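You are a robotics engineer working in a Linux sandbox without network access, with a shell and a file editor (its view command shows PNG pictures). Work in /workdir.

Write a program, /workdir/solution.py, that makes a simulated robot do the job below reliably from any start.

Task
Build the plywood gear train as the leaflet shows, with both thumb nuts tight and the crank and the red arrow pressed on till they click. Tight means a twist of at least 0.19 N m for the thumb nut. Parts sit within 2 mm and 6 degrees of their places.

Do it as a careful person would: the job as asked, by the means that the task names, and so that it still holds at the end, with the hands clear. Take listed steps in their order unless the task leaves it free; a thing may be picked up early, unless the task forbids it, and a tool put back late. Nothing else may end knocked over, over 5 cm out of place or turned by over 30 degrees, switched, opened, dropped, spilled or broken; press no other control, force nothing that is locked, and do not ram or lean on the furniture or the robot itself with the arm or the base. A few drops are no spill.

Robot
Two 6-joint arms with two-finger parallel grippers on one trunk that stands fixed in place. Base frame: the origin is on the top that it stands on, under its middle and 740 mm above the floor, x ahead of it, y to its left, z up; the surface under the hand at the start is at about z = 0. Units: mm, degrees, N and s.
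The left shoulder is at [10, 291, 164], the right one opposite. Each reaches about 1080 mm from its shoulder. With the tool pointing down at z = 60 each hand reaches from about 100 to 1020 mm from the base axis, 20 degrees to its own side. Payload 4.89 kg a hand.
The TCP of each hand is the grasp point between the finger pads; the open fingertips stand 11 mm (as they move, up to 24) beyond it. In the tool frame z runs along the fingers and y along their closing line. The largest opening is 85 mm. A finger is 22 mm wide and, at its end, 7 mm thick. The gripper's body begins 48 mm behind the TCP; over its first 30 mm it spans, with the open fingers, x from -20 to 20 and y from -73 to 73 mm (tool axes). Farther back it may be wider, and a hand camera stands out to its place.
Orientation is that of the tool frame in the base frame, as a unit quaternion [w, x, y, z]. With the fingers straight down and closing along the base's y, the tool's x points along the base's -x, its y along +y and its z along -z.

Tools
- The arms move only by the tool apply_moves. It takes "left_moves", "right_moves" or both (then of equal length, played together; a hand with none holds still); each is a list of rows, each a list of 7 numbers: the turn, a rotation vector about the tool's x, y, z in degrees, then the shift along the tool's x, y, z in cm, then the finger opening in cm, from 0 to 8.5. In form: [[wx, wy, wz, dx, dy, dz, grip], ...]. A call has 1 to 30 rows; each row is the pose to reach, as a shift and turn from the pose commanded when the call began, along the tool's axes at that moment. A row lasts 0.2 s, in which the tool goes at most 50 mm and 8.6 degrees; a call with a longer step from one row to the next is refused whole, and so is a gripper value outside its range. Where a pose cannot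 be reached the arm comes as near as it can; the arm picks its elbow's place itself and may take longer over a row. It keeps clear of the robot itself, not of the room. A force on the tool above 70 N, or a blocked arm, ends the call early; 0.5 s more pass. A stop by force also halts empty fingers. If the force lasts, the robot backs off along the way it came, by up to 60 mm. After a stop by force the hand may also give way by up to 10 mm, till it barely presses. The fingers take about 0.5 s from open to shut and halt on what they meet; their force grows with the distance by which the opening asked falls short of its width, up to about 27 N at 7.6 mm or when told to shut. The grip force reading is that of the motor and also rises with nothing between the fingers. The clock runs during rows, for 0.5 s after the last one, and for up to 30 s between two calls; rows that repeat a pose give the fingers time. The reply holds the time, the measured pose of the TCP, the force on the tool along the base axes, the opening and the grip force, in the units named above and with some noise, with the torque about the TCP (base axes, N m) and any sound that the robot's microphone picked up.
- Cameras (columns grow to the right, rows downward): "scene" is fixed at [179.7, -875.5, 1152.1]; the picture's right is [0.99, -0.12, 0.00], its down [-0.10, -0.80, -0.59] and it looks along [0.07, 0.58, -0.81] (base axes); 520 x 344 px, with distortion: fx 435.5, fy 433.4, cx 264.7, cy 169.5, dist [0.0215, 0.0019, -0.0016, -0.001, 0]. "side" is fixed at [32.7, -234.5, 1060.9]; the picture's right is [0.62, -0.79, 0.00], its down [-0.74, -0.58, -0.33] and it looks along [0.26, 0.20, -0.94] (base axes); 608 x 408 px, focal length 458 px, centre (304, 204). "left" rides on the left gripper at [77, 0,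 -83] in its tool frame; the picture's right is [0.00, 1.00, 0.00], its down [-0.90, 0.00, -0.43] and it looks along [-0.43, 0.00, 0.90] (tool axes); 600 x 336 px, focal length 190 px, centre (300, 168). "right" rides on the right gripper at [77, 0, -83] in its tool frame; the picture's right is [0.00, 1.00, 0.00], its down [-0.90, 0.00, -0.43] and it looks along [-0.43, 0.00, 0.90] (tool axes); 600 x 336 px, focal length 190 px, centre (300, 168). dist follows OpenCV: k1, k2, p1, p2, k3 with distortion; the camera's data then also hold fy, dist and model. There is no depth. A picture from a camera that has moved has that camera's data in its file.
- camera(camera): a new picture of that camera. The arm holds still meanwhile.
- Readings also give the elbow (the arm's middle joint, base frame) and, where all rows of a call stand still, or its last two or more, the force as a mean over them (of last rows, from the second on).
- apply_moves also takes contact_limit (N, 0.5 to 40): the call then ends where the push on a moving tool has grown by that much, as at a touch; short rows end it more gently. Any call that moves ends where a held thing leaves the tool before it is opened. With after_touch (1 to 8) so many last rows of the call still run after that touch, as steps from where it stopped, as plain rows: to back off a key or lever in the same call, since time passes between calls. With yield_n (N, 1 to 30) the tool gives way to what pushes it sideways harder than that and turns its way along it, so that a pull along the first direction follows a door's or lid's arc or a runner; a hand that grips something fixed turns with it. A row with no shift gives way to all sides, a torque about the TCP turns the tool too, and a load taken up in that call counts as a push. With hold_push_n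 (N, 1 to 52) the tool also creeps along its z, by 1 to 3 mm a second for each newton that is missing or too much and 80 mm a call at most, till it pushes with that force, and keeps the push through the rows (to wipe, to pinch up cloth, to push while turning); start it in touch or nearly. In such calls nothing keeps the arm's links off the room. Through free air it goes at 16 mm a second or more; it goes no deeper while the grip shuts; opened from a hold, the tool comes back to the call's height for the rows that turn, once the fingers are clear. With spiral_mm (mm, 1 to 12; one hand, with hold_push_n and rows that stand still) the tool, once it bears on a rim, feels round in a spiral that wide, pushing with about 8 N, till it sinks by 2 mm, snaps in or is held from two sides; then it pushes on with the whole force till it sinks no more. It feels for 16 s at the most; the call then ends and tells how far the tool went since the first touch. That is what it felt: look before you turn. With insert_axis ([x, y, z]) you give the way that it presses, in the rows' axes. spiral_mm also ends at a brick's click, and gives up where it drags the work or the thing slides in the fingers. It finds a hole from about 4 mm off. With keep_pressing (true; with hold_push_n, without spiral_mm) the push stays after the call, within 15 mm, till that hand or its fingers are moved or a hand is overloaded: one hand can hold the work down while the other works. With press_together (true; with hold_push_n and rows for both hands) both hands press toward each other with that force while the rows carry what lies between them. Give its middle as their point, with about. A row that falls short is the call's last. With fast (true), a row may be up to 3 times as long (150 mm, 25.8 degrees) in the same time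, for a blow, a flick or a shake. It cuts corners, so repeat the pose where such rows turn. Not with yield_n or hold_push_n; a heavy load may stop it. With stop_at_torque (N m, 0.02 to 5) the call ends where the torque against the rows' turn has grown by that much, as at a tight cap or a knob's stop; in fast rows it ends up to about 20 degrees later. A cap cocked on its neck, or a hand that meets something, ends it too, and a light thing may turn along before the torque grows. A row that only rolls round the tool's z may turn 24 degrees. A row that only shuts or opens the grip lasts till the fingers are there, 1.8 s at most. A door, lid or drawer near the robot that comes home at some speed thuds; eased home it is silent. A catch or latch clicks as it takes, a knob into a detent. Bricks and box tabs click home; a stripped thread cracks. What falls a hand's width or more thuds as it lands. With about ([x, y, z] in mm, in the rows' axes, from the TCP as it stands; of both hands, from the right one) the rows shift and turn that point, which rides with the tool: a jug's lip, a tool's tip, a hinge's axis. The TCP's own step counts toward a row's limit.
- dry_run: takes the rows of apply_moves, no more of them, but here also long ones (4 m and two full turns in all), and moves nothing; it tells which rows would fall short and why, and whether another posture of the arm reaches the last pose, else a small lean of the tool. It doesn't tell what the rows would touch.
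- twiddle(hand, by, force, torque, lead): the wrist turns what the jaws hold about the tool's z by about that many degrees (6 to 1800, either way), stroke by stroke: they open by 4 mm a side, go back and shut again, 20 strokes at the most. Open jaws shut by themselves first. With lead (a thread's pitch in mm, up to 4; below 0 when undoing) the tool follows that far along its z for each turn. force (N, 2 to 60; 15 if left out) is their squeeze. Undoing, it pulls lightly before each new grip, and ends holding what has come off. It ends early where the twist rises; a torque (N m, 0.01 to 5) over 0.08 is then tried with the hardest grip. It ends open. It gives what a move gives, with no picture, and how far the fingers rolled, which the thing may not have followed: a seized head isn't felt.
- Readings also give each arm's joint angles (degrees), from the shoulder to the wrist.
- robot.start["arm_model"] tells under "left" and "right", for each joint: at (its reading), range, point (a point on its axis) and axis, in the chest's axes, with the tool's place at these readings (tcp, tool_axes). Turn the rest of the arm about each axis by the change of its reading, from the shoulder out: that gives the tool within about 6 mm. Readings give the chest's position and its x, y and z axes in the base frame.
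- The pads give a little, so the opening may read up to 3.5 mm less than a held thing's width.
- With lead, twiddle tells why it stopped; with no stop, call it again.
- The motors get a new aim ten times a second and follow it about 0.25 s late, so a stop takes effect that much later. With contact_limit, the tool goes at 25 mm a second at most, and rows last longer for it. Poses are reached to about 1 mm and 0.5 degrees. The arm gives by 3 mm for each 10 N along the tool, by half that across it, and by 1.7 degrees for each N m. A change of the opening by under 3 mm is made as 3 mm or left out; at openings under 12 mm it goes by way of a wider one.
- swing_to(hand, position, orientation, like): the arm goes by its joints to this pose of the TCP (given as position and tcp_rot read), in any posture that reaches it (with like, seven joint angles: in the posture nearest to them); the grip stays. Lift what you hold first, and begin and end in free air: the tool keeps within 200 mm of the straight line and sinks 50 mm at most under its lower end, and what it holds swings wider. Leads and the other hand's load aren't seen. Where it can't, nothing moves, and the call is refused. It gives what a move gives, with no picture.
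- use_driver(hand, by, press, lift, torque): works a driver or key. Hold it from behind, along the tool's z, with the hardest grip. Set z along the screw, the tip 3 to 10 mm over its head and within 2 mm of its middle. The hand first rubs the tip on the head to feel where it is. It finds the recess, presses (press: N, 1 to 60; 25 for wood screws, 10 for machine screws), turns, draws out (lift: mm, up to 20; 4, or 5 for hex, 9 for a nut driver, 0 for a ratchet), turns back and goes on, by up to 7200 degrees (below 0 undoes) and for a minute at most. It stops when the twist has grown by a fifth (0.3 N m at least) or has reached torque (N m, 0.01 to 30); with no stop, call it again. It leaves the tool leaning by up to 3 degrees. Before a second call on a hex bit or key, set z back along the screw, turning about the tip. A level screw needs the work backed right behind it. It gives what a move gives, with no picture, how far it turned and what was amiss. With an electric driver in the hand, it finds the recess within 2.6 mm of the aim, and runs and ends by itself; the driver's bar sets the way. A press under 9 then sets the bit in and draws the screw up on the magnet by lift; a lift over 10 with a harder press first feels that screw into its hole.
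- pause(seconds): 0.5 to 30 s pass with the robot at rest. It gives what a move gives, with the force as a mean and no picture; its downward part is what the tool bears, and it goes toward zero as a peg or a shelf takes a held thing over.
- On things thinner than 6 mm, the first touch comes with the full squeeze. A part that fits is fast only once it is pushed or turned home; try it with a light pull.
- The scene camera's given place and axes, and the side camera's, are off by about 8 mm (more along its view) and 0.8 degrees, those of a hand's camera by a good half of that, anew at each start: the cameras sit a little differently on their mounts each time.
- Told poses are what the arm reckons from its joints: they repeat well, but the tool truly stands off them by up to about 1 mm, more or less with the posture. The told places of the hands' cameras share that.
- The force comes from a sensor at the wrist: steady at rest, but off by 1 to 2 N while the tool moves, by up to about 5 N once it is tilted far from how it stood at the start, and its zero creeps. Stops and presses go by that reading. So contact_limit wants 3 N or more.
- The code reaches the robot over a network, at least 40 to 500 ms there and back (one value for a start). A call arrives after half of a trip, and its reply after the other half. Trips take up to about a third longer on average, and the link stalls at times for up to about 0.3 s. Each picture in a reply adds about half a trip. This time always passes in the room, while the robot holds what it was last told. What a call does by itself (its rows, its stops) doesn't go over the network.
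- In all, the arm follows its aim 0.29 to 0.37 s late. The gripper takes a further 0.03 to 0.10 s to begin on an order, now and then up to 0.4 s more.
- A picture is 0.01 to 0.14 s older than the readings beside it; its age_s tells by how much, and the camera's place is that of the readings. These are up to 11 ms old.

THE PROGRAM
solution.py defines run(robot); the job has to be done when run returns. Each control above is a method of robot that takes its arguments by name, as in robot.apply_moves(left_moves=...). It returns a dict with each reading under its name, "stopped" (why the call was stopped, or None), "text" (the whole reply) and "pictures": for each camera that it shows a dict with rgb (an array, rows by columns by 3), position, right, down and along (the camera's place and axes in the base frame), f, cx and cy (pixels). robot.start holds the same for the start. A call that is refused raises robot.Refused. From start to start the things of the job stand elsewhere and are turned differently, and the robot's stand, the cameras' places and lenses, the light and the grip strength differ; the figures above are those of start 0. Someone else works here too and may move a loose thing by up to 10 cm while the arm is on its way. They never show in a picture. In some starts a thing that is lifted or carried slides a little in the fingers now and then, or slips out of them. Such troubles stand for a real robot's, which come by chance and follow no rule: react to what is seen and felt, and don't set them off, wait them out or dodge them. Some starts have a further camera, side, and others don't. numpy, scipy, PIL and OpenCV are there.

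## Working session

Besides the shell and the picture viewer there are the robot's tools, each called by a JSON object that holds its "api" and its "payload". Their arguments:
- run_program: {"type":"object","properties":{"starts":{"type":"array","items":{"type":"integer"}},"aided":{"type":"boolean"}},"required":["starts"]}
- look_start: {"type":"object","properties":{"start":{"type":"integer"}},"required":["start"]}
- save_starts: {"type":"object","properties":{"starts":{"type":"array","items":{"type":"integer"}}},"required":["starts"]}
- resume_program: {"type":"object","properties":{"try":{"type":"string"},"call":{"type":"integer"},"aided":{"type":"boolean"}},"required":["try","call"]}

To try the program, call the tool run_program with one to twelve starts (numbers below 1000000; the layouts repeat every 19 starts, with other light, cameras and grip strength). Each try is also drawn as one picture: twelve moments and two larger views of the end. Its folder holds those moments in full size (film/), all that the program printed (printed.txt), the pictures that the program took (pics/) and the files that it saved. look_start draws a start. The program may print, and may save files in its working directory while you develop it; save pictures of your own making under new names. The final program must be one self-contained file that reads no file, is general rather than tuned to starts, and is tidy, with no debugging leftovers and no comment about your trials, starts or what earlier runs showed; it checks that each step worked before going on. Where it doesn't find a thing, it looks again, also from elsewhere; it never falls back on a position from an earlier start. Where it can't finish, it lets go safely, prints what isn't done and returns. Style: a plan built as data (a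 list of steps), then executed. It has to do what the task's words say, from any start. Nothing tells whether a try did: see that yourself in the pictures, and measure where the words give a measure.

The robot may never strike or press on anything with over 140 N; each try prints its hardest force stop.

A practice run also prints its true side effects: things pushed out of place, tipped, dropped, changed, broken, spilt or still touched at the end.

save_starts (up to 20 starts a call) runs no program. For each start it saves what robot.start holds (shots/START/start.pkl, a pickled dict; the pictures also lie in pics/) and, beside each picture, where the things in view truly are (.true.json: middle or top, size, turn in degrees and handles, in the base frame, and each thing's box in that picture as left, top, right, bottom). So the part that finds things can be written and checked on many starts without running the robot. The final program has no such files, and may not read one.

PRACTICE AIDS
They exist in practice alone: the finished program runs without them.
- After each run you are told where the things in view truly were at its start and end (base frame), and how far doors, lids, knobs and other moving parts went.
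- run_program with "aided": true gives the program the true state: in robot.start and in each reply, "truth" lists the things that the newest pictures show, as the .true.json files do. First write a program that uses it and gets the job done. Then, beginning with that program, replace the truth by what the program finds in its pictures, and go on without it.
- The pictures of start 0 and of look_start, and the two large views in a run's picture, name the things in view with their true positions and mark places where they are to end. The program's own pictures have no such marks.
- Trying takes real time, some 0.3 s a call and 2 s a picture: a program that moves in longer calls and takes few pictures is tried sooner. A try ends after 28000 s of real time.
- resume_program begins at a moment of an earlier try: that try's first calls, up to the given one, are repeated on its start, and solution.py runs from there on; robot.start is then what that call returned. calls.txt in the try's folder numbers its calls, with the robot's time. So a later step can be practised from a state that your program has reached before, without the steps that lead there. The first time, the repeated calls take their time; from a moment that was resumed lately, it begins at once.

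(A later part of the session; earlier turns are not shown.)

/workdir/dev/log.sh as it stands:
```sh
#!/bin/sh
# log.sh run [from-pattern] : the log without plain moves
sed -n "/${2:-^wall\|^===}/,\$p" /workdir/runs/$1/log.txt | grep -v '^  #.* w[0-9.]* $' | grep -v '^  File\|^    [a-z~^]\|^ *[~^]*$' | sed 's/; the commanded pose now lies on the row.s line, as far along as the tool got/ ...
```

```bash
cd /workdir; for s in 212 213; do grep -n -i "70 N\|above\|too large\|force on the tool [^c]\|backed off\|blocked" runs/034_start$s/log.txt | cut -c1-420; grep -i "force" runs/034_start$s/printed.txt | head -3; done; grep -n -B12 -A4 "^TROUBLE" runs/034_start218/log.txt | cut -c1-250
```

```text
222:  #225 402s  l3 hold_pu=8 spiral_=4 insert_=[-0.64 -0.    0.77] p[308.6 -29.4  77.8] F[ 0.6 -0.5 -1.4] T[0.18 0.08 0.07] w13.7 the left tool went since the first touch: [-0.1, 0.1, 0.7] | stops so far: 1, the hardest at 70 N | stopped in row 3 (left hand): the force on the tool passed its limit at 70 N (the readings are from after the stop); the commanded pose is now the measured one
223:  #226 404s  l4 contact=8.0 p[308.7 -29.7  75.2] F[ 1.3 -1.3  0.1] T[0.28 0.13 0.15] w13.7 stops so far: 1, the hardest at 70 N | stopped in row 4 (left hand): the force on the tool changed by as much as was asked; the commanded pose now lies on the row's line, as far along as the tool got
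225:  #227 405s  l1 contact=6.0 p[308.7 -29.7  75.3] F[ 1.2 -1.7 -0.4] T[0.3  0.11 0.15] w13.7 stops so far: 1, the hardest at 70 N
227:  #228 406s  l1  p[308.7 -29.6  75.2] F[ 1.5 -1.5 -0.9] T[0.26 0.14 0.17] w23.5 stops so far: 1, the hardest at 70 N
231:  #231 409s  l4  p[308.4 -29.2 165.1] F[ 1.3 -0.9 -1.8] T[0.26 0.07 0.09] w23.5 stops so far: 1, the hardest at 70 N
234:  #232 414s  l19  p[329.5 488.2 260.5] F[-0.4 -1.1 -0.6] T[ 0.17 -0.06 -0.04] w23.5 stops so far: 1, the hardest at 70 N
235:  #233 416s  r7  p[ 371.6 -244.9  138. ] F[-1.2 -0.3 -0.3] T[ 0.04 -0.19 -0.01] w85.3 stops so far: 1, the hardest at 70 N
238:  #236 420s  r1  p[ 371.4 -245.   138.4] F[-1.5 -0.5 -0.6] T[ 0.06 -0.24  0.  ] w31.3 stops so far: 1, the hardest at 70 N
239:  #237 425s  r21  p[ 336.6 -242.8  140.8] F[-1.5 -1.  -0.3] T[ 0.17 -0.21 -0.01] w31.3 stops so far: 1, the hardest at 70 N
241:  #241 433s  r29 contact=6.0 p[ 337.2 -242.8   51.1] F[-1.  -0.2  0.6] T[ 0.02 -0.14  0.02] w31.3 stops so far: 1, the hardest at 70 N
243:  #242 434s  r1  p[ 337.2 -242.8   51. ] F[-1.  -0.5  0.8] T[ 0.07 -0.16  0.01] w18.1 stops so far: 1, the hardest at 70 N
245:  #243 435s  r4  p[ 336.6 -243.2  141.1] F[-1.2 -0.5 -0.6] T[ 0.05 -0.18  0.  ] w18.1 stops so far: 1, the hardest at 70 N
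246:  #244 438s  r10  p[315.1 153.7 143.5] F[-1.  -1.   0.3] T[ 0.13 -0.16  0.03] w18.1 stops so far: 1, the hardest at 70 N
249:  #247 442s  r9 contact=4 p[315.7 154.1 115.9] F[-1.6 -0.1  0.6] T[ 0.02 -0.21  0.02] w18.1 stops so far: 1, the hardest at 70 N
253:  #250 445s  r21 contact=8.0 p[315.7 153.6 107. ] F[-1.7 -1.  -0.2] T[ 0.1  -0.17 -0.01] w17.6 stops so far: 1, the hardest at 70 N | stopped in row 6 (right hand): the force on the tool changed by as much as was asked; the commanded pose now lies on the row's line, as far along as the tool got
255:  #251 454s  r3 hold_pu=8 spiral_=4 insert_=[-0.   -0.01  1.  ] p[315.4 152.3  54.5] F[-1.3  0.5  1.7] T[ 0.02 -0.11  0.01] w16.8 the right tool went since the first touch: [-0.2, -0.9, -0.2] | stops so far: 1, the hardest at 70 N | stopped in row 3 (right hand): it sank and bears again, or is held from two sides; the commanded pose is now the measured one
256:  #252 456s  r3 contact=8.0 p[315.4 152.5  54.5] F[-0.7  0.2  1.7] T[ 0.02 -0.13  0.  ] w16.8 stops so far: 1, the hardest at 70 N | stopped in row 3 (right hand): the force on the tool changed by as much as was asked; the commanded pose now lies on the row's line, as far along as the tool got
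258:  #253 457s  r1  p[315.4 152.5  54.4] F[-1.1 -0.2  0.9] T[ 0.03 -0.16  0.  ] w27.9 stops so far: 1, the hardest at 70 N
262:  #256 460s  r4  p[315.6 152.7 144.7] F[-0.9 -0.3 -0.1] T[ 0.06 -0.14 -0.01] w27.9 stops so far: 1, the hardest at 70 N
265:  #257 463s  r13  p[ 433.5 -297.8  123.9] F[-1.1 -0.4  0.6] T[ 0.04 -0.15  0.02] w27.9 stops so far: 1, the hardest at 70 N
268:  #260 466s  r1  p[ 433.4 -297.8  124. ] F[-1.  -0.3  0.4] T[ 0.03 -0.14  0.02] w30.9 stops so far: 1, the hardest at 70 N
269:  #261 473s  r30  p[ 441.8 -330.5  126.1] F[-1.5  0.1 -0.1] T[ 0.   -0.22  0.01] w30.9 stops so far: 1, the hardest at 70 N
270:  #262 474s  r2  p[ 442.5 -332.6  126.1] F[-1.5  0.4  0.2] T[-0.03 -0.21  0.01] w30.9 stops so far: 1, the hardest at 70 N
272:  #266 482s  r29 contact=6.0 p[ 442.1 -332.5   35.6] F[-0.9 -0.4  0.9] T[ 0.07 -0.14  0.01] w30.9 stops so far: 1, the hardest at 70 N
274:  #267 483s  r1  p[ 442.1 -332.5   35.5] F[-0.9 -0.1  1. ] T[ 0.03 -0.13  0.  ] w18.1 stops so far: 1, the hardest at 70 N
276:  #268 485s  r4  p[ 441.9 -332.5  125.6] F[-1.  -0.8  0.3] T[ 0.12 -0.15 -0.02] w18.1 stops so far: 1, the hardest at 70 N
277:  #269 488s  r11  p[311.  -69.2 143.9] F[-0.8 -0.6  0.6] T[ 0.1  -0.12  0.  ] w18.1 stops so far: 1, the hardest at 70 N
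280:  #272 492s  r9 contact=4 p[310.3 -68.7 117.2] F[-1.6 -0.9  1.5] T[ 0.14 -0.24  0.  ] w18.1 stops so far: 1, the hardest at 70 N
284:  #275 498s  r22 contact=8.0 p[309.9 -69.   55.1] F[-2.1 -0.8  0.8] T[ 0.07 -0.28 -0.02] w18.1 stops so far: 1, the hardest at 70 N | stopped in row 22 (right hand): the force on the tool changed by as much as was asked; the commanded pose now lies on the row's line, as far along as the tool got
286:  #276 499s  r1  p[309.9 -69.   55. ] F[-1.6 -0.5  0.2] T[ 0.09 -0.24 -0.01] w27.9 stops so far: 1, the hardest at 70 N
290:  #279 502s  r4  p[309.7 -69.7 145.6] F[-2.  -0.4 -0.1] T[ 0.07 -0.29 -0.02] w27.9 stops so far: 1, the hardest at 70 N
293:  #280 504s  r6  p[ 391.4 -276.2  184.4] F[-1.6  0.   0.3] T[ 0.   -0.24 -0.01] w27.9 stops so far: 1, the hardest at 70 N
296:  #283 507s  r1  p[ 391.2 -275.8  184.4] F[-2.   0.2  0.4] T[-0.02 -0.3  -0.01] w34.9 stops so far: 1, the hardest at 70 N
297:  #284 508s  r2  p[ 382.6 -254.5  136.1] F[-0.9 -1.   0.7] T[ 0.16 -0.14  0.  ] w34.9 stops so far: 1, the hardest at 70 N
299:  #288 516s  r29 contact=6.0 p[ 382.8 -255.    45.8] F[-1.1 -1.1 -0.1] T[ 0.17 -0.18  0.  ] w34.9 stops so far: 1, the hardest at 70 N
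301:  #289 517s  r1  p[ 382.8 -255.    45.7] F[-1.  -1.   0.1] T[ 0.18 -0.17  0.01] w22.1 stops so far: 1, the hardest at 70 N
303:  #290 519s  r4  p[ 382.6 -254.8  136.1] F[-1.2 -0.3  0. ] T[ 0.07 -0.17 -0.02] w22.1 stops so far: 1, the hardest at 70 N
304:  #291 522s  r13  p[312.9  41.9 128.7] F[-1.3  0.   0.6] T[ 0.02 -0.21  0.  ] w22.1 stops so far: 1, the hardest at 70 N
307:  #294 525s  r4 contact=4 p[313.5  42.8 117.9] F[-1.3 -0.9  0.8] T[ 0.15 -0.2   0.02] w22.1 stops so far: 1, the hardest at 70 N
311:  #297 530s  r16 contact=8.0 p[312.8  42.4  76.2] F[-1.6 -0.7  1.8] T[ 0.06 -0.23  0.03] w22.1 stops so far: 1, the hardest at 70 N | stopped in row 16 (right hand): the force on the tool changed by as much as was asked; the commanded pose now lies on the row's line, as far along as the tool got
313:  #298 532s  r1  p[312.8  42.5  76.1] F[-1.7 -0.8  1.1] T[ 0.14 -0.27  0.  ] w32.8 stops so far: 1, the hardest at 70 N
317:  #301 535s  r4  p[312.9  42.5 166.5] F[-0.7 -1.  -0.2] T[ 0.14 -0.11 -0.01] w32.8 stops so far: 1, the hardest at 70 N
320:  #302 537s  r8  p[ 206.7 -191.   107.2] F[-1.5 -0.4  1.2] T[ 0.06 -0.23 -0.01] w32.8 stops so far: 1, the hardest at 70 N
322:  #305 540s  r5  p[ 184.6 -195.9   48.6] F[-0.9  0.   0.9] T[ 0.05 -0.12  0.03] w32.8 stops so far: 1, the hardest at 70 N
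323:  #308 543s  r2  p[ 192.4 -197.3   48.7] F[-1.4  0.5  0.9] T[-0.01 -0.19  0.08] w32.8 stops so far: 1, the hardest at 70 N
324:  #311 545s  r3  p[ 178.  -193.5   48.6] F[-0.1 -0.5  0.9] T[ 0.12 -0.03 -0.04] w32.8 stops so far: 1, the hardest at 70 N
328:  #314 548s  r1  p[ 178.  -193.4   48.6] F[-0.1 -0.2  1. ] T[ 0.09 -0.04 -0.01] w38.9 stops so far: 1, the hardest at 70 N
329:  #315 553s  r22  p[ 197.6 -156.5  116.5] F[-1.3 -1.3 -0.2] T[ 0.2  -0.2  -0.03] w38.9 stops so far: 1, the hardest at 70 N
331:  #319 561s  r29 contact=6.0 p[ 197.6 -156.4   26.9] F[-1.6 -0.1  1.3] T[ 0.03 -0.24  0.  ] w38.9 stops so far: 1, the hardest at 70 N
333:  #320 562s  r1  p[ 197.6 -156.4   26.9] F[-2.4 -0.7  4.1] T[ 0.   -0.17 -0.01] w25.2 stops so far: 1, the hardest at 70 N
335:  #321 564s  r4  p[ 196.9 -157.   116.4] F[-1.9  0.1 -0.1] T[ 0.02 -0.3  -0.02] w25.2 stops so far: 1, the hardest at 70 N
336:  #322 568s  r18  p[315.7 153.2 134.9] F[-1.5 -0.5  0.1] T[ 0.07 -0.24 -0.01] w25.2 stops so far: 1, the hardest at 70 N
339:  #325 572s  r10 contact=4 p[315.7 155.  107.4] F[-1.1 -0.3  0.4] T[ 0.07 -0.18  0.  ] w25.2 stops so far: 1, the hardest at 70 N
343:  #328 576s  r7 contact=8.0 p[315.5 155.1  99.3] F[-1.9 -1.3  0.2] T[ 0.18 -0.28 -0.01] w25.2 stops so far: 1, the hardest at 70 N | stopped in row 6 (right hand): the force on the tool changed by as much as was asked; the commanded pose now lies on the row's line, as far along as the tool got
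345:  #329 587s  r3 hold_pu=8 spiral_=4 insert_=[ 0.01 -0.01  1.  ] p[315.5 158.1  89.7] F[3.6 1.5 0. ] T[ 0.11 -0.14  0.01] w24.8 the right tool went since the first touch: [-0.1, 3.6, -4.6] | stops so far: 1, the hardest at 70 N | stopped in row 3 (right hand): it sank and bears again, or is held from two sides; the commanded pose is now the measured one
346:  #330 588s  r2 contact=8.0 p[315.3 158.1  89.7] F[1.9 1.  0.7] T[ 0.09 -0.11  0.  ] w24.8 stops so far: 1, the hardest at 70 N
348:  #331 589s  r1  p[314.2 157.9  89.7] F[-0.9 -0.5  0.9] T[ 0.11 -0.16  0.01] w35.3 stops so far: 1, the hardest at 70 N
352:  #334 592s  r4  p[313.9 157.4 178.9] F[-0.9 -0.7 -0.9] T[ 0.14 -0.13 -0.01] w35.3 stops so far: 1, the hardest at 70 N
353:  #335 594s  r1  p[313.9 157.4 178.9] F[-0.8 -0.6 -0.3] T[ 0.1  -0.13 -0.01] w38.0 stops so far: 1, the hardest at 70 N
354:  #336 601s  r30  p[313.5 155.5 145.4] F[-1.3 -0.5 -0.1] T[ 0.11 -0.21  0.01] w38.0 stops so far: 1, the hardest at 70 N
355:  #337 604s  r11  p[314.9 155.2 133.7] F[-0.8 -0.6  0.5] T[ 0.11 -0.13  0.01] w38.0 stops so far: 1, the hardest at 70 N
360:  #340 608s  r13 contact=6.0 p[314.7 155.4  94.7] F[-1.3 -1.2  1.5] T[ 0.2  -0.23  0.  ] w38.0 stops so far: 1, the hardest at 70 N
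362:  #341 674s twiddle r0 hand=right by=1440.0 torque=0.27 lead=1.0 p[314.2 155.2  90.2] F[-1.1 -0.6  0.5] T[ 0.11 -0.16 -0.02] w38.9 stops so far: 1, the hardest at 70 N | fingers rolled: 1210.0 | strokes: 7
363:  #342 714s twiddle r0 hand=right by=532.04 torque=0.27 lead=1.0 p[314.  155.4  89. ] F[-0.9 -0.9  0.1] T[ 0.14 -0.15  0.  ] w38.9 stops so far: 1, the hardest at 70 N | fingers rolled: 532.0 | strokes: 4
364:  #343 742s twiddle r0 hand=right by=360.0 torque=0.27 lead=1.0 p[314.1 154.9  88.1] F[-0.8 -0.6  1. ] T[ 0.11 -0.13 -0.01] w38.9 stops so far: 1, the hardest at 70 N | fingers rolled: 360.0 | strokes: 3
365:  #344 776s twiddle r0 hand=right by=360.0 torque=0.27 lead=0.05 p[313.7 155.4  87.9] F[-0.8 -0.6  0.3] T[ 0.11 -0.14  0.01] w39.7 stops so far: 1, the hardest at 70 N | fingers rolled: 201.0 | strokes: 4 | stopped: the twist at the wrist rose to the torque asked for
369:  #347 779s  r4  p[313.3 155.2 178.6] F[-0.3 -0.7 -0.6] T[ 0.12 -0.07 -0.02] w39.7 stops so far: 1, the hardest at 70 N
372:  #348 783s  r13  p[ 191.4 -259.7  100.2] F[-1.3 -0.8  0.6] T[ 0.16 -0.19  0.02] w39.7 stops so far: 1, the hardest at 70 N
374:  #351 785s  r1  p[ 192.2 -258.2   72.9] F[-1.4 -1.   1. ] T[ 0.2  -0.25  0.02] w39.7 stops so far: 1, the hardest at 70 N
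375:  #354 793s  r30  p[ 282.6 -268.9  174.4] F[-1.5  0.6  0.3] T[-0.06 -0.23  0.05] w39.7 stops so far: 1, the hardest at 70 N
376:  #355 796s  r7  p[ 179.5 -325.2   90. ] F[-0.2 -0.8  0.6] T[ 0.12 -0.06 -0.05] w39.7 stops so far: 1, the hardest at 70 N
377:  #358 800s  r12  p[ 191.  -327.2   89.6] F[-0.4  0.2  0.7] T[ 0.03 -0.06  0.03] w39.7 stops so far: 1, the hardest at 70 N
382:  #361 803s  r1  p[ 191.2 -327.1   89.8] F[-0.5  0.   1.2] T[ 0.09 -0.1   0.03] w39.7 stops so far: 1, the hardest at 70 N
383:  #362 805s  r8  p[ 200.5 -309.8  117.2] F[-0.7 -0.6 -0.1] T[ 0.06 -0.11 -0.07] w39.7 stops so far: 1, the hardest at 70 N
385:  #366 813s  r29 contact=6.0 p[ 185.3 -312.4   28.6] F[-0.3  0.2  0.4] T[-0.03 -0.08  0.01] w39.7 stops so far: 1, the hardest at 70 N
387:  #367 814s  r1  p[ 185.3 -312.4   28.5] F[-1.1 -0.4 -0.3] T[ 0.03 -0.14 -0.02] w25.2 stops so far: 1, the hardest at 70 N
389:  #368 816s  r4  p[ 201.  -310.   117.5] F[-0.5  0.3 -0.2] T[-0.04 -0.11 -0.02] w25.2 stops so far: 1, the hardest at 70 N
390:  #369 822s  r30  p[ 292.5 -135.7  163. ] F[-0.9 -1.2 -0.2] T[ 0.16 -0.19 -0.04] w25.2 stops so far: 1, the hardest at 70 N
391:  #370 825s  r10  p[310.  -65.8 135.9] F[-0.9 -1.5 -0.7] T[ 0.18 -0.2  -0.05] w25.2 stops so far: 1, the hardest at 70 N
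394:  #373 829s  r9 contact=4 p[309.8 -65.6 109.4] F[-1.1 -1.2  0.1] T[ 0.13 -0.22 -0.04] w25.2 stops so far: 1, the hardest at 70 N
398:  #376 832s  r7 contact=8.0 p[310.1 -65.6 101. ] F[-1.3 -1.3 -1.1] T[ 0.13 -0.12 -0.04] w25.2 stops so far: 1, the hardest at 70 N | stopped in row 5 (right hand): the force on the tool changed by as much as was asked; the commanded pose now lies on the row's line, as far along as the tool got
400:  #377 839s  r3 hold_pu=8 spiral_=4 insert_=[0.32 0.01 0.95] p[310.  -65.9  95.3] F[ 0.  -1.1  1. ] T[ 0.08 -0.18 -0.02] w25.2 the right tool went since the first touch: [0.3, 0.0, -1.0] | stops so far: 1, the hardest at 70 N | stopped in row 3 (right hand): it sank and bears again, or is held from two sides; the commanded pose is now the measured one
401:  #378 840s  r3 contact=8.0 p[310.  -65.9  95.3] F[-0.7 -0.7  1.2] T[ 0.09 -0.19 -0.03] w25.2 stops so far: 1, the hardest at 70 N | stopped in row 3 (right hand): the force on the tool changed by as much as was asked; the commanded pose now lies on the row's line, as far along as the tool got
403:  #379 841s  r1  p[310.  -65.9  95.2] F[-0.8 -0.4  0.5] T[ 0.02 -0.17 -0.04] w35.3 stops so far: 1, the hardest at 70 N
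407:  #382 844s  r4  p[309.5 -66.5 185.3] F[-1.2 -0.4  0.4] T[ 0.03 -0.22 -0.08] w35.3 stops so far: 1, the hardest at 70 N
408:  #383 845s  r1  p[309.5 -66.5 185.3] F[-1.  -0.6  0.3] T[ 0.07 -0.19 -0.06] w38.4 stops so far: 1, the hardest at 70 N
409:  #384 847s  r3  p[311.2 -69.1 133.7] F[-1.  -0.8  0.6] T[ 0.14 -0.17  0.01] w38.4 stops so far: 1, the hardest at 70 N
414:  #387 851s  r13 contact=6.0 p[310.8 -68.8  94.5] F[-0.8 -0.8  1. ] T[ 0.13 -0.17 -0.01] w38.4 stops so far: 1, the hardest at 70 N
416:  #388 917s twiddle r0 hand=right by=1440.0 torque=0.27 lead=1.0 p[308.7 -69.4  91.7] F[-0.7 -1.1  1. ] T[ 0.17 -0.12  0.01] w38.4 stops so far: 1, the hardest at 70 N | fingers rolled: 1100.0 | strokes: 7
417:  #389 978s twiddle r0 hand=right by=1071.91 torque=0.27 lead=1.0 p[307.1 -69.6  89.4] F[-0.6 -0.8  0.2] T[ 0.13 -0.13  0.  ] w38.4 stops so far: 1, the hardest at 70 N | fingers rolled: 900.0 | strokes: 6
418:  #390 1056s twiddle r0 hand=right by=360.0 torque=0.27 lead=1.0 p[306.6 -70.   87.2] F[-0.9 -0.4  0.5] T[ 0.11 -0.15  0.  ] w38.4 stops so far: 1, the hardest at 70 N | fingers rolled: 360.0 | strokes: 10
419:  #391 1098s twiddle r0 hand=right by=360.0 torque=0.27 lead=0.05 p[305.6 -70.1  85.8] F[-1.2 -1.1  0.7] T[ 0.18 -0.2  -0.01] w38.4 stops so far: 1, the hardest at 70 N | fingers rolled: 121.0 | strokes: 6 | stopped: the twist at the wrist rose to the torque asked for
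423:  #394 1101s  r4  p[305.3 -70.  176. ] F[-0.6 -1.1 -0.1] T[ 0.19 -0.12 -0.03] w38.4 stops so far: 1, the hardest at 70 N
426:  #395 1103s  r3  p[333.6   8.7 125.8] F[-1.5 -1.4  1.1] T[ 0.19 -0.22  0.01] w38.4 stops so far: 1, the hardest at 70 N
< truncated lines 95-255 >
...6  0.07 -0.01] w38.0 stops so far: 1, the hardest at 70 N
392:  #380 868s  r2  p[ 237.8 -330.1   48.4] F[ 1.2 -0.2 -0.3] T[ 0.    0.13 -0.02] w38.0 stops so far: 1, the hardest at 70 N
393:  #383 872s  r9  p[ 272.8 -353.1   48.3] F[-0.2 -0.1 -0.9] T[-0.02  0.   -0.01] w38.0 stops so far: 1, the hardest at 70 N
394:  #386 875s  r3  p[ 260.4 -351.7   47.9] F[ 0.7 -0.2 -0.7] T[ 0.02  0.11 -0.03] w38.0 stops so far: 1, the hardest at 70 N
399:  #389 878s  r1  p[ 260.4 -351.7   47.9] F[ 0.6 -0.4 -0.8] T[ 0.05  0.1  -0.02] w38.0 stops so far: 1, the hardest at 70 N
400:  #390 880s  r4  p[ 276.3 -312.7  118.6] F[-0.2  0.2 -1.2] T[-0.05 -0.01  0.  ] w38.4 stops so far: 1, the hardest at 70 N
402:  #394 888s  r29 contact=6.0 p[ 270.3 -318.4   28.9] F[ 0.6  0.  -0.4] T[0.01 0.08 0.  ] w38.0 stops so far: 1, the hardest at 70 N
404:  #395 889s  r1  p[ 270.3 -318.4   29. ] F[0.8 0.2 0. ] T[-0.01  0.11 -0.03] w25.8 stops so far: 1, the hardest at 70 N
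406:  #396 891s  r4  p[ 275.2 -313.3  118.3] F[ 0.5  0.1 -1.8] T[-0.03  0.08 -0.04] w25.8 stops so far: 1, the hardest at 70 N
407:  #397 894s  r11  p[321.2  31.8 136.7] F[ 0.4  0.6 -0.6] T[-0.06  0.04  0.01] w25.8 stops so far: 1, the hardest at 70 N
410:  #400 899s  r9 contact=4 p[321.4  32.  110. ] F[ 0.5  0.2 -0.8] T[-0.01  0.07  0.  ] w25.8 stops so far: 1, the hardest at 70 N
414:  #403 902s  r7 contact=8.0 p[321.6  32.2  96.8] F[ 0.5 -0.1  0.4] T[-0.03  0.15  0.  ] w25.5 stops so far: 1, the hardest at 70 N | stopped in row 7 (right hand): the force on the tool changed by as much as was asked; the commanded pose now lies on the row's line, as far along as the tool got
416:  #404 904s  r1  p[321.6  32.2  96.8] F[ 0.3  0.2 -0.2] T[-0.01  0.06  0.  ] w35.7 stops so far: 1, the hardest at 70 N
420:  #407 907s  r4  p[321.4  31.6 187. ] F[ 0.3  0.2 -1. ] T[-0.04  0.04 -0.02] w35.7 stops so far: 1, the hardest at 70 N
421:  #408 908s  r1  p[321.5  31.6 186.9] F[ 0.4  0.3 -1. ] T[-0.05  0.04 -0.02] w38.8 stops so far: 1, the hardest at 70 N
422:  #409 915s  r30  p[321.2  33.6 147.3] F[ 0.7  0.2 -0.3] T[-0.01  0.09 -0.01] w38.8 stops so far: 1, the hardest at 70 N
423:  #410 918s  r12  p[321.7  34.7 133.7] F[ 0.4  0.5 -0.1] T[-0.05  0.05 -0.01] w38.8 stops so far: 1, the hardest at 70 N
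428:  #413 924s  r13 contact=6.0 p[321.7  34.8  94.1] F[ 0.1  0.3 -0.4] T[-0.02  0.02  0.  ] w38.8 stops so far: 1, the hardest at 70 N
430:  #414 989s twiddle r0 hand=right by=1440.0 torque=0.27 lead=1.0 p[320.5  35.1  91.6] F[ 0.  -0.4 -0.4] T[ 0.07  0.01 -0.01] w38.4 stops so far: 1, the hardest at 70 N | fingers rolled: 1210.0 | strokes: 7
431:  #415 1051s twiddle r0 hand=right by=1035.64 torque=0.27 lead=1.0 p[319.7  34.2  89. ] F[ 0.7  0.  -0.9] T[ 0.01  0.09 -0.02] w38.4 stops so far: 1, the hardest at 70 N | fingers rolled: 900.0 | strokes: 6
432:  #416 1074s twiddle r0 hand=right by=360.0 torque=0.27 lead=1.0 p[319.4  34.4  88.7] F[ 0.5 -0.1 -0.7] T[0.03 0.07 0.  ] w38.0 stops so far: 1, the hardest at 70 N | fingers rolled: 81.0 | strokes: 3 | stopped: the twist at the wrist rose to the torque asked for
436:  #419 1077s  r4  p[319.4  34.3 179. ] F[ 0.3  0.  -2.2] T[ 0.02  0.02 -0.03] w38.4 stops so far: 1, the hardest at 70 N
439:  #420 1081s  r13  p[ 329.9 -499.8  259.8] F[ 0.2  0.2 -1. ] T[-0.03  0.02 -0.01] w38.0 stops so far: 1, the hardest at 70 N
440:  #421 1084s  l13  p[350.1  93.  129.5] F[ 1.1 -0.2 -0.5] T[0.05 0.14 0.05] w38.0 stops so far: 1, the hardest at 70 N
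441:  #424 1088s  l10  p[321.6 112.9 129.5] F[ 1.3 -0.9  0.5] T[0.11 0.18 0.07] w38.4 stops so far: 1, the hardest at 70 N
442:  #427 1097s  l30  p[300.2 101.4 172.3] F[ 0.6 -0.4  0.9] T[ 0.02  0.08 -0.01] w38.4 stops so far: 1, the hardest at 70 N
443:  #428 1101s  l15  p[292.7  92.3 129.2] F[-0.2 -0.1  1.6] T[-0.02 -0.11 -0.02] w38.0 stops so far: 1, the hardest at 70 N
447:  #431 1110s  l30  p[328.6 459.7 260.7] F[-0.5  0.  -0.2] T[-0.02 -0.07  0.  ] w38.4 stops so far: 1, the hardest at 70 N
448:  #432 1111s  l3  p[329.8 500.3 260.5] F[ 0.  -0.2  0.5] T[0.03 0.   0.02] w38.0 stops so far: 1, the hardest at 70 N
449:  #433 1115s  r14  p[231.6 -69.6 112.2] F[ 0.  -0.1 -0.2] T[ 0.02 -0.02  0.01] w38.0 stops so far: 1, the hardest at 70 N
452:  #436 1118s  r1  p[231.9 -69.6 112.2] F[-0.1 -0.4 -0.2] T[ 0.07 -0.05  0.02] w35.3 stops so far: 1, the hardest at 70 N
453:  #437 1120s  r5  p[205.5 -69.1 117.5] F[ 0.6  0.1 -0.7] T[-0.01  0.08 -0.02] w35.3 stops so far: 1, the hardest at 70 N
455:  #441 1129s  r29 contact=6.0 p[198.  -70.4  27.6] F[ 0.6 -0.1 -0.5] T[0.01 0.07 0.  ] w35.3 stops so far: 1, the hardest at 70 N
457:  #442 1130s  r1  p[198.  -70.4  27.7] F[ 0.4  0.  -0.4] T[0.   0.09 0.01] w21.7 stops so far: 1, the hardest at 70 N
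459:  #443 1132s  r4  p[205.2 -69.  117.6] F[ 0.2  0.2 -1.1] T[-0.04  0.03 -0.01] w21.7 stops so far: 1, the hardest at 70 N
460:  #444 1136s  r16  p[322.8  77.7 135.8] F[ 0.5 -0.2 -0.1] T[0.03 0.06 0.  ] w21.7 stops so far: 1, the hardest at 70 N
463:  #447 1139s  r4 contact=4 p[323.7  77.8 126. ] F[ 0.1  0.  -0.6] T[0.   0.01 0.  ] w21.7 stops so far: 1, the hardest at 70 N
467:  #450 1143s  r8 contact=8.0 p[324.3  77.9 108.6] F[ 0.8 -0.1  1. ] T[0.02 0.13 0.  ] w21.7 stops so far: 1, the hardest at 70 N | stopped in row 8 (right hand): the force on the tool changed by as much as was asked; the commanded pose now lies on the row's line, as far along as the tool got
469:  #451 1144s  r1 contact=6.0 p[323.4  77.7 108.7] F[ 0.8  0.2 -0.4] T[-0.01  0.08 -0.02] w21.7 stops so far: 1, the hardest at 70 N
471:  #452 1146s  r1  p[323.4  77.7 108.7] F[ 0.1  0.1 -0.9] T[-0.01  0.01  0.  ] w32.3 stops so far: 1, the hardest at 70 N
475:  #455 1149s  r4  p[323.8  76.8 199. ] F[-0.2 -0.7 -1.3] T[ 0.09 -0.04  0.  ] w32.3 stops so far: 1, the hardest at 70 N
476:  #456 1150s  r1  p[323.7  77.8 198.6] F[ 0.5 -0.4 -1.1] T[ 0.05  0.05 -0.02] w0.0 stops so far: 1, the hardest at 70 N
477:  #457 1151s  r2  p[321.1  82.5 161.3] F[ 0.3  0.  -0.4] T[0.   0.02 0.01] w0.0 stops so far: 1, the hardest at 70 N
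478:  #458 1155s  r15 contact=6.0 p[321.3  82.5 116.9] F[0.4 0.3 0.8] T[-0.03  0.04  0.03] w0.0 stops so far: 1, the hardest at 70 N | stopped in row 15 (right hand): the force on the tool changed by as much as was asked; the commanded pose now lies on the row's line, as far along as the tool got
480:  #459 1158s  r8 hold_pu=14 p[322.   82.8 116.5] F[-0.6 -0.3 13.7] T[-0.05  0.03  0.01] w0.0 stops so far: 1, the hardest at 70 N
481:  #460 1160s  r8 hold_pu=26 p[322.5  83.4 115.2] F[-2.4 -4.2 27.5] T[-0.15  0.13  0.01] w0.0 heard: snap | stops so far: 1, the hardest at 70 N
482:  #461 1162s  r4  p[321.4  81.9 193.3] F[ 0.3  0.1 -1.5] T[0.   0.04 0.  ] w0.0 stops so far: 1, the hardest at 70 N
483:  #462 1163s  r2  p[322.   82.1 238.6] F[-0.1 -0.1 -1. ] T[ 0.04 -0.03 -0.02] w0.0 stops so far: 1, the hardest at 70 N
484:  #463 1168s  r21  p[ 328.2 -500.3  256.7] F[ 0.4  0.4 -0.9] T[-0.05  0.05 -0.02] w0.0 stops so far: 1, the hardest at 70 N
485:  #464 1172s  l13  p[331.5  91.6 141.4] F[ 1.  -0.3 -0.1] T[0.05 0.15 0.04] w38.0 stops so far: 1, the hardest at 70 N
486:  #467 1176s  l10  p[308.1 107.7 141.8] F[ 0.6 -0.6  0.5] T[0.05 0.11 0.04] w38.0 stops so far: 1, the hardest at 70 N
487:  #470 1184s  l30  p[290.1  98.5 173.2] F[ 0.2 -0.7  0.9] T[ 0.06  0.01 -0.03] w38.0 stops so far: 1, the hardest at 70 N
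488:  #471 1188s  l13  p[285.9  90.9 141.1] F[-1.  -0.6  1.7] T[ 0.04 -0.2  -0.05] w38.0 stops so far: 1, the hardest at 70 N
493:  #474 1197s  l30  p[300.9 185.5 174.4] F[-0.3 -1.1  1.2] T[ 0.1  -0.06 -0.05] w38.0 stops so far: 1, the hardest at 70 N
494:  #475 1201s  l16  p[304.9 232.6 129.4] F[-0.2 -0.9  0.9] T[ 0.07 -0.04 -0.03] w38.0 stops so far: 1, the hardest at 70 N
495:  #478 1209s  l30  p[294.8 209.2 172.8] F[-0.8  0.   0.8] T[ 0.   -0.14 -0.02] w38.4 stops so far: 1, the hardest at 70 N
496:  #479 1213s  l14  p[296.5 198.5 129.2] F[-1.4  0.3  1.7] T[-0.03 -0.26  0.  ] w38.0 stops so far: 1, the hardest at 70 N
497:  #482 1217s  l9  p[325.5 178.7 128.8] F[-1.1  1.1  0.2] T[-0.18 -0.15  0.03] w38.0 stops so far: 1, the hardest at 70 N
501:  #485 1224s  l19  p[330.3 500.8 261. ] F[-0.3  0.1  0.2] T[-0.01 -0.04  0.  ] w38.4 stops so far: 1, the hardest at 70 N
502:  #486 1227s  r11  p[ 317.3 -173.   134.7] F[ 0.   0.3 -0.5] T[-0.01 -0.02  0.01] w0.0 stops so far: 1, the hardest at 70 N
505:  #489 1230s  r1  p[ 317.4 -173.3  134.7] F[ 0.1  0.1 -0.6] T[0.01 0.01 0.01] w35.0 stops so far: 1, the hardest at 70 N
506:  #490 1236s  r26  p[ 302.8 -165.2  133.3] F[-0.1  0.  -1.2] T[ 0.02 -0.04 -0.01] w35.0 stops so far: 1, the hardest at 70 N
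508:  #494 1244s  r29 contact=6.0 p[ 303.1 -165.3   43. ] F[-0.1  0.2 -0.1] T[-0.01 -0.01  0.02] w35.0 stops so far: 1, the hardest at 70 N
510:  #495 1246s  r1  p[ 303.  -165.3   43. ] F[0.2 0.2 0. ] T[-0.03  0.02  0.  ] w21.7 stops so far: 1, the hardest at 70 N
512:  #496 1247s  r4  p[ 302.7 -165.2  133.7] F[-0.1  0.  -0.7] T[ 0.02 -0.02 -0.01] w21.7 stops so far: 1, the hardest at 70 N
513:  #497 1250s  r10  p[324.6 209.2 135. ] F[ 0.3  0.2 -0.3] T[0.   0.02 0.01] w21.7 stops so far: 1, the hardest at 70 N
516:  #500 1253s  r4 contact=4 p[326.  209.4 125.1] F[ 0.1 -0.3  0.2] T[0.07 0.01 0.  ] w21.7 stops so far: 1, the hardest at 70 N
520:  #503 1258s  r8 contact=8.0 p[326.  209.6 107.6] F[-0.4  0.1  1. ] T[ 0.   -0.1   0.02] w21.7 stops so far: 1, the hardest at 70 N | stopped in row 8 (right hand): the force on the tool changed by as much as was asked; the commanded pose now lies on the row's line, as far along as the tool got
522:  #504 1259s  r1 contact=6.0 p[326.  209.6 107.7] F[-0.3  0.2  0.1] T[-0.02 -0.06  0.  ] w21.7 stops so far: 1, the hardest at 70 N
524:  #505 1260s  r1  p[326.  209.6 107.7] F[-0.3  0.2 -0.4] T[-0.02 -0.05 -0.01] w32.3 stops so far: 1, the hardest at 70 N
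528:  #508 1263s  r4  p[325.5 209.8 197.6] F[ 0.1 -0.2 -1. ] T[ 0.05  0.   -0.02] w32.3 stops so far: 1, the hardest at 70 N
529:  #509 1265s  r1  p[325.5 209.8 197.5] F[-0.3 -0.2 -1. ] T[ 0.05 -0.07 -0.03] w0.0 stops so far: 1, the hardest at 70 N
530:  #510 1266s  r1  p[325.9 210.  160.1] F[ 0.2  0.  -0.3] T[ 0.03 -0.01  0.01] w0.0 stops so far: 1, the hardest at 70 N
531:  #511 1270s  r15 contact=6.0 p[326.1 210.5 117. ] F[-0.5 -0.1  0.5] T[ 0.02 -0.08  0.  ] w0.0 stops so far: 1, the hardest at 70 N | stopped in row 15 (right hand): the force on the tool changed by as much as was asked; the commanded pose now lies on the row's line, as far along as the tool got
533:  #512 1272s  r8 hold_pu=14 p[326.4 210.5 116.6] F[-0.2  0.3 14.6] T[-0.07  0.02 -0.01] w0.0 stops so far: 1, the hardest at 70 N
534:  #513 1275s  r8 hold_pu=26 p[326.3 211.  115.7] F[-1.8 -2.  27.2] T[-0.21  0.22  0.  ] w0.0 heard: snap | stops so far: 1, the hardest at 70 N
535:  #514 1276s  r4  p[326.  209.6 192.6] F[-0.1  0.2 -0.6] T[-0.01 -0.01 -0.02] w0.0 stops so far: 1, the hardest at 70 N
536:  #515 1278s  r2  p[326.1 209.9 238.3] F[ 0.7  0.4 -1.7] T[-0.03  0.1  -0.03] w0.0 stops so far: 1, the hardest at 70 N
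537:  #516 1284s  r30  p[ 328.6 -500.6  257.7] F[ 0.3  0.5 -0.8] T[-0.05  0.04 -0.01] w0.0 stops so far: 1, the hardest at 70 N
538:  #517 1288s  l13  p[332.9  91.9 141.8] F[ 1.1  0.3 -0.3] T[-0.02  0.18  0.02] w38.0 stops so far: 1, the hardest at 70 N
539:  #520 1292s  l10  p[309.5 107.1 141.7] F[ 0.5 -0.4 -0.1] T[0.06 0.1  0.04] w38.4 stops so far: 1, the hardest at 70 N
540:  #523 1301s  l30  p[291.5  97.9 173.3] F[ 0.  -0.4  0.5] T[ 0.03  0.   -0.01] w38.0 stops so far: 1, the hardest at 70 N
541:  #524 1304s  l13  p[286.5  90.7 141.1] F[-0.4 -0.3  1.2] T[ 0.   -0.09 -0.04] w38.0 stops so far: 1, the hardest at 70 N
544:  #527 1313s  l30  p[295.6 183.  174.3] F[ 0.1 -0.9  1.2] T[ 0.07 -0.02 -0.02] w38.4 stops so far: 1, the hardest at 70 N
545:  #528 1317s  l15  p[296.9 228.6 146. ] F[ 0.3 -0.9  0.5] T[ 0.08  0.05 -0.03] w38.0 stops so far: 1, the hardest at 70 N
546:  #531 1325s  l30  p[288.2 209.7 173.4] F[-1.   0.1  1.6] T[-0.03 -0.19  0.01] w38.0 stops so far: 1, the hardest at 70 N
547:  #532 1328s  l12  p[290.7 200.4 145.8] F[-1.3 -0.1  1.7] T[ 0.02 -0.28  0.01] w38.0 stops so far: 1, the hardest at 70 N
548:  #535 1333s  l9  p[314.5 184.5 146.4] F[-1.1  1.2  0.7] T[-0.13 -0.17  0.04] w38.0 stops so far: 1, the hardest at 70 N
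553:  #538 1337s  l4  p[313.8 184.9 236.7] F[-1.3  1.1 -0.1] T[-0.17 -0.19  0.04] w38.4 stops so far: 1, the hardest at 70 N
554:  #539 1341s  l16  p[329.8 500.  259.7] F[-0.4  0.1 -0.3] T[-0.04 -0.07 -0.01] w38.0 stops so far: 1, the hardest at 70 N
454-   sups find_on_pin [0.46, 0.45, 0.17, 0.13] 
455-  #437 1090s  r4  p[337.3 158.7 179.2]  w38.8 
456- done None local [0.03 0.05 0.1 ] spin 0.4 thumb nut c[336.96 158.77  68.1 ] yaw -149.1 tilt 0.2 ~err[-0.  -0.2  0.1] yaw -34 tilt 0
457-=== step 11 the arrow pressed on the output gear call 437 clock 1089.6
458-  #438 1094s  r17  p[ 329.6 -499.4  260. ]  w38.8 
459-  #439 1097s  l12  p[357.6 123.1 125.8]  w23.6 
460-  #442 1101s  l9  p[325.7 146.7 125.2]  w23.6 
461-  #445 1109s  l30  p[301.3 133.6 169.3]  w23.6 
462-  #446 1113s  l15  p[292.4 124.6 125.3]  w23.6 
463- base sup [0.59, 0.59, 0.59, 0.43, 0.42] d [0.39 0.52] -0.06 err[ 0.3  0.4 -0. ] yaw 77 tilt 0
464- shaft 448 output gear c[326.31 112.42  64.81] yaw 76.4 tilt 0.0 ~err[ 0.3  0.4 -0.2] yaw -104 tilt 0
465-   sups   [0.21, 0.18, 0.18, 0.21, 0.32, 0.2, 0.18, 0.19, 0.21]
466:TROUBLE #448 there is no clear way back for the left hand
467-the arrow pressed on the output gear: there is no clear way back for the left hand
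468-  #449 1117s  l4  p[292.3 124.2 215.2]  w23.6 
469-  #450 1124s  l30  p[299.2 134.5 155.1]  w23.6 
470-  #451 1128s  l16  p[303.8 139.8 124.6]  w23.6 
--
510-  #489 1195s  r8 hold_pu=26 p[326.8 112.5 115.2] F[-1.3 -1.  25.8] T[-0.31 -0.09  0.04] w0.0 heard: snap
511-  #490 1197s  r4  p[325.8 112.5 193.8]  w0.0 
512-  #491 1198s  r2  p[325.8 112.4 239.3]  w0.0 
513-  #492 1202s  r15  p[ 330.1 -499.4  260.8]  w0.0 
514-  #493 1205s  l12  p[364.8 119.4 137.8]  w23.6 
515-  #496 1209s  l10  p[337.7 139.  137.3]  w23.6 
516-  #499 1218s  l30  p[316.  127.8 170. ]  w23.6 
517-  #500 1221s  l13  p[309.7 119.9 136.5]  w23.6 
518- base sup [0.57, 0.57, 0.57, 0.35, 0.36] d [0.31 0.26] -0.06 err[ 0.4  0.3 -0. ] yaw 77 tilt 0
519- point 502 False arrow c[337.32 109.97  86.92] yaw 76.2 tilt 0.1 ~err[0.3 1.  0.9] yaw 76 tilt 0 base yaw 76.5
520- done None local [ 0.17 -0.2   1.12] spin -0.3 arrow c[337.32 109.97  86.92] yaw 76.2 tilt 0.1 ~err[0.3 1.  0.9] yaw 76 tilt 0
521-=== step 12 the crank pressed on the drive pinion call 502 clock 1222.2
522:TROUBLE #502 there is no clear way back for the left hand
523-the crank pressed on the drive pinion: there is no clear way back for the left hand
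524-  #503 1225s  l4  p[309.8 120.  226.9]  w23.6 
525-  #504 1232s  l30  p[329.8 483.7 260.4]  w23.6 
526-  #505 1236s  r15  p[319.5 -23.1 140.9]  w0.0 
```

```bash
cd /workdir; sed -i 's/ | sed .s\/; the commanded pose now lies/ | sed "s,stops so far: [0-9]*. the hardest at [0-9]* N[ |]*,," | grep -v "^  #.* w[0-9.]* $"&/' dev/log.sh; cat dev/log.sh | tail -1 | cut -c1-300; sh dev/log.sh 034_start212 "=== step 5" 300 | head -22;  grep -n -m1 -B9 "stops so far" runs/034_start213/log.txt | cut -c1-330
```

```text
sed -n "/${2:-^wall\|^===}/,\$p" /workdir/runs/$1/log.txt | grep -v '^  #.* w[0-9.]* $' | grep -v '^  File\|^    [a-z~^]\|^ *[~^]*$' | sed "s,stops so far: [0-9]*. the hardest at [0-9]* N[ |]*,," | grep -v "^  #.* w[0-9.]* $" | sed 's/; the commanded pose now lies on the row.s line, as far along as 
=== step 5 the output gear on the fourth axle call 197 clock 351.0
 spot 200 0.52 output gear c[216.75 301.87  35.49] yaw -178.7 tilt 28.5 ~err[ 0.7 -0.1 -0.5] yaw 1 tilt 29
 spot 209 0.60 output gear c[216.15 301.91  36.59] yaw -178.6 tilt 28.9 ~err[ 0.2 -0.1  0.6] yaw 1 tilt 29
 round 4 output gear c[216.16 301.9   36.63] yaw -178.6 tilt 28.9 ~err[ 0.2 -0.1  0.6] yaw 1 tilt 29
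   sups walk_round [0.46] [0.18, 0.17, 0.17, 0.22, 0.3, 0.19, 0.17, 0.19, 0.2]
 move left direct lean 14/40 worth 1.53 width 14 open 27 daring 0 goal [310.83 -21.92  39.8 ] tilt 0
  #214 dry_run every row is in reach
   felt False miss [ 0.1 -0.3  0.3] 
   sups seize [0.38, 0.43] 
 load 220 sup 0.44 d [0.1 0.  0.1] [-0.1  0.2 -0.1] output gear c[311.15 -21.24 133.15] yaw 88.6 tilt 0.1 ~err[ 0.1 -0.2  0.2] yaw -92 tilt 0
 base sup [0.62, 0.62, 0.62, 0.62, 0.62] d [0.27 0.04] -0.03 err[0.4 0.  0. ] yaw -91 tilt 0
   felt False miss [ 0.7 -0.2 -0.1] h 65.4
 load 223 sup 0.44 d [-0.  -0.1  0.1] [-0.1  0.  -0.1] output gear c[311.7 -22.   90.6] yaw 88.6 tilt 0.2 ~err[-0.3  0.   0.6] yaw -92 tilt 0
 base sup [0.6, 0.6, 0.6, 0.6, 0.6] d [-0.   -0.29] -0.01 err[ 0.4 -0.3 -0. ] yaw -91 tilt 0
  #224 398s  l10 contact=8.0 p[308.9 -29.8  95.5] F[ 0.7 -1.6 -2. ] T[0.26 0.24 0.2 ] w13.7 stopped in row 5 (left hand): TOUCH
   felt True miss [ 0.1 -0.2 24.7] h 58.5
  #225 402s  l3 hold_pu=8 spiral_=4 insert_=[-0.64 -0.    0.77] p[308.6 -29.4  77.8] F[ 0.6 -0.5 -1.4] T[0.18 0.08 0.07] w13.7 the left tool went since the first touch: [-0.1, 0.1, 0.7] | stopped in row 3 (left hand): the force on the tool passed its limit at 70 N (the readings are from after the st
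  #226 404s  l4 contact=8.0 p[308.7 -29.7  75.2] F[ 1.3 -1.3  0.1] T[0.28 0.13 0.15] w13.7 stopped in row 4 (left hand): TOUCH
   felt True miss [ 0.1 -0.3  4.5] h 38.3
   felt False miss [ 0.1 -0.2 -0.2] h 38.4
 base sup [0.61, 0.61, 0.61, 0.61, 0.61] d [0.   0.24] -0.13 err[ 0.4 -0.  -0. ] yaw -91 tilt 0
 onpin 230 -0.1 output gear c[310.94 -21.93  64.98] yaw 94.9 tilt 0.1 ~err[-0.1  0.1 -0. ] yaw -85 tilt 0
124-   sups seize [0.47, 0.44] 
125-  #143 284s  l4  p[445.1 548.6 139.4]  w14.1 
126-  #144 290s  l23  p[329.6 208.8 156.9]  w14.1 
127- load 146 sup 0.39 d [-0.1 -0.1  0. ] [ 0.  -0.2  0.1] drive pinion c[329.45 208.93 141.91] yaw 87.7 tilt 0.3 ~err[-0.5 -0.1 -0.1] yaw 87 tilt 0
128- base sup [0.57, 0.57, 0.57, 0.32, 0.31] d [ 0.21 -0.08] 0.06 err[-0.5 -0.5  0. ] yaw -92 tilt 0
129-  #147 296s  l18 contact=4 p[329.9 209.4 102.4]  w14.1 
130-   felt False miss [ 0.5  0.1 -0.1] h 52.9
131- load 149 sup 0.38 d [ 0.1 -0.   0. ] [ 0.  -0.1  0.2] drive pinion c[329.6  209.53  86.97] yaw 87.4 tilt 0.2 ~err[-0.4 -0.5 -0. ] yaw 87 tilt 1
132- base sup [0.57, 0.38, 0.57, 0.3, 0.32] d [0.04 0.2 ] 0.09 err[-0.5 -0.3 -0. ] yaw -92 tilt 0
133:  #150 301s  l12 contact=8.0 p[329.1 209.6  71.6] F[-1.1 -0.5  0.3] T[ 0.12 -0.06  0.  ] w14.1 stops so far: 1, the hardest at 70 N | stopped in row 12 (left hand): the force on the tool passed its limit at 70 N (the readings are from after the stop); the commanded pose is now the measured one
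```

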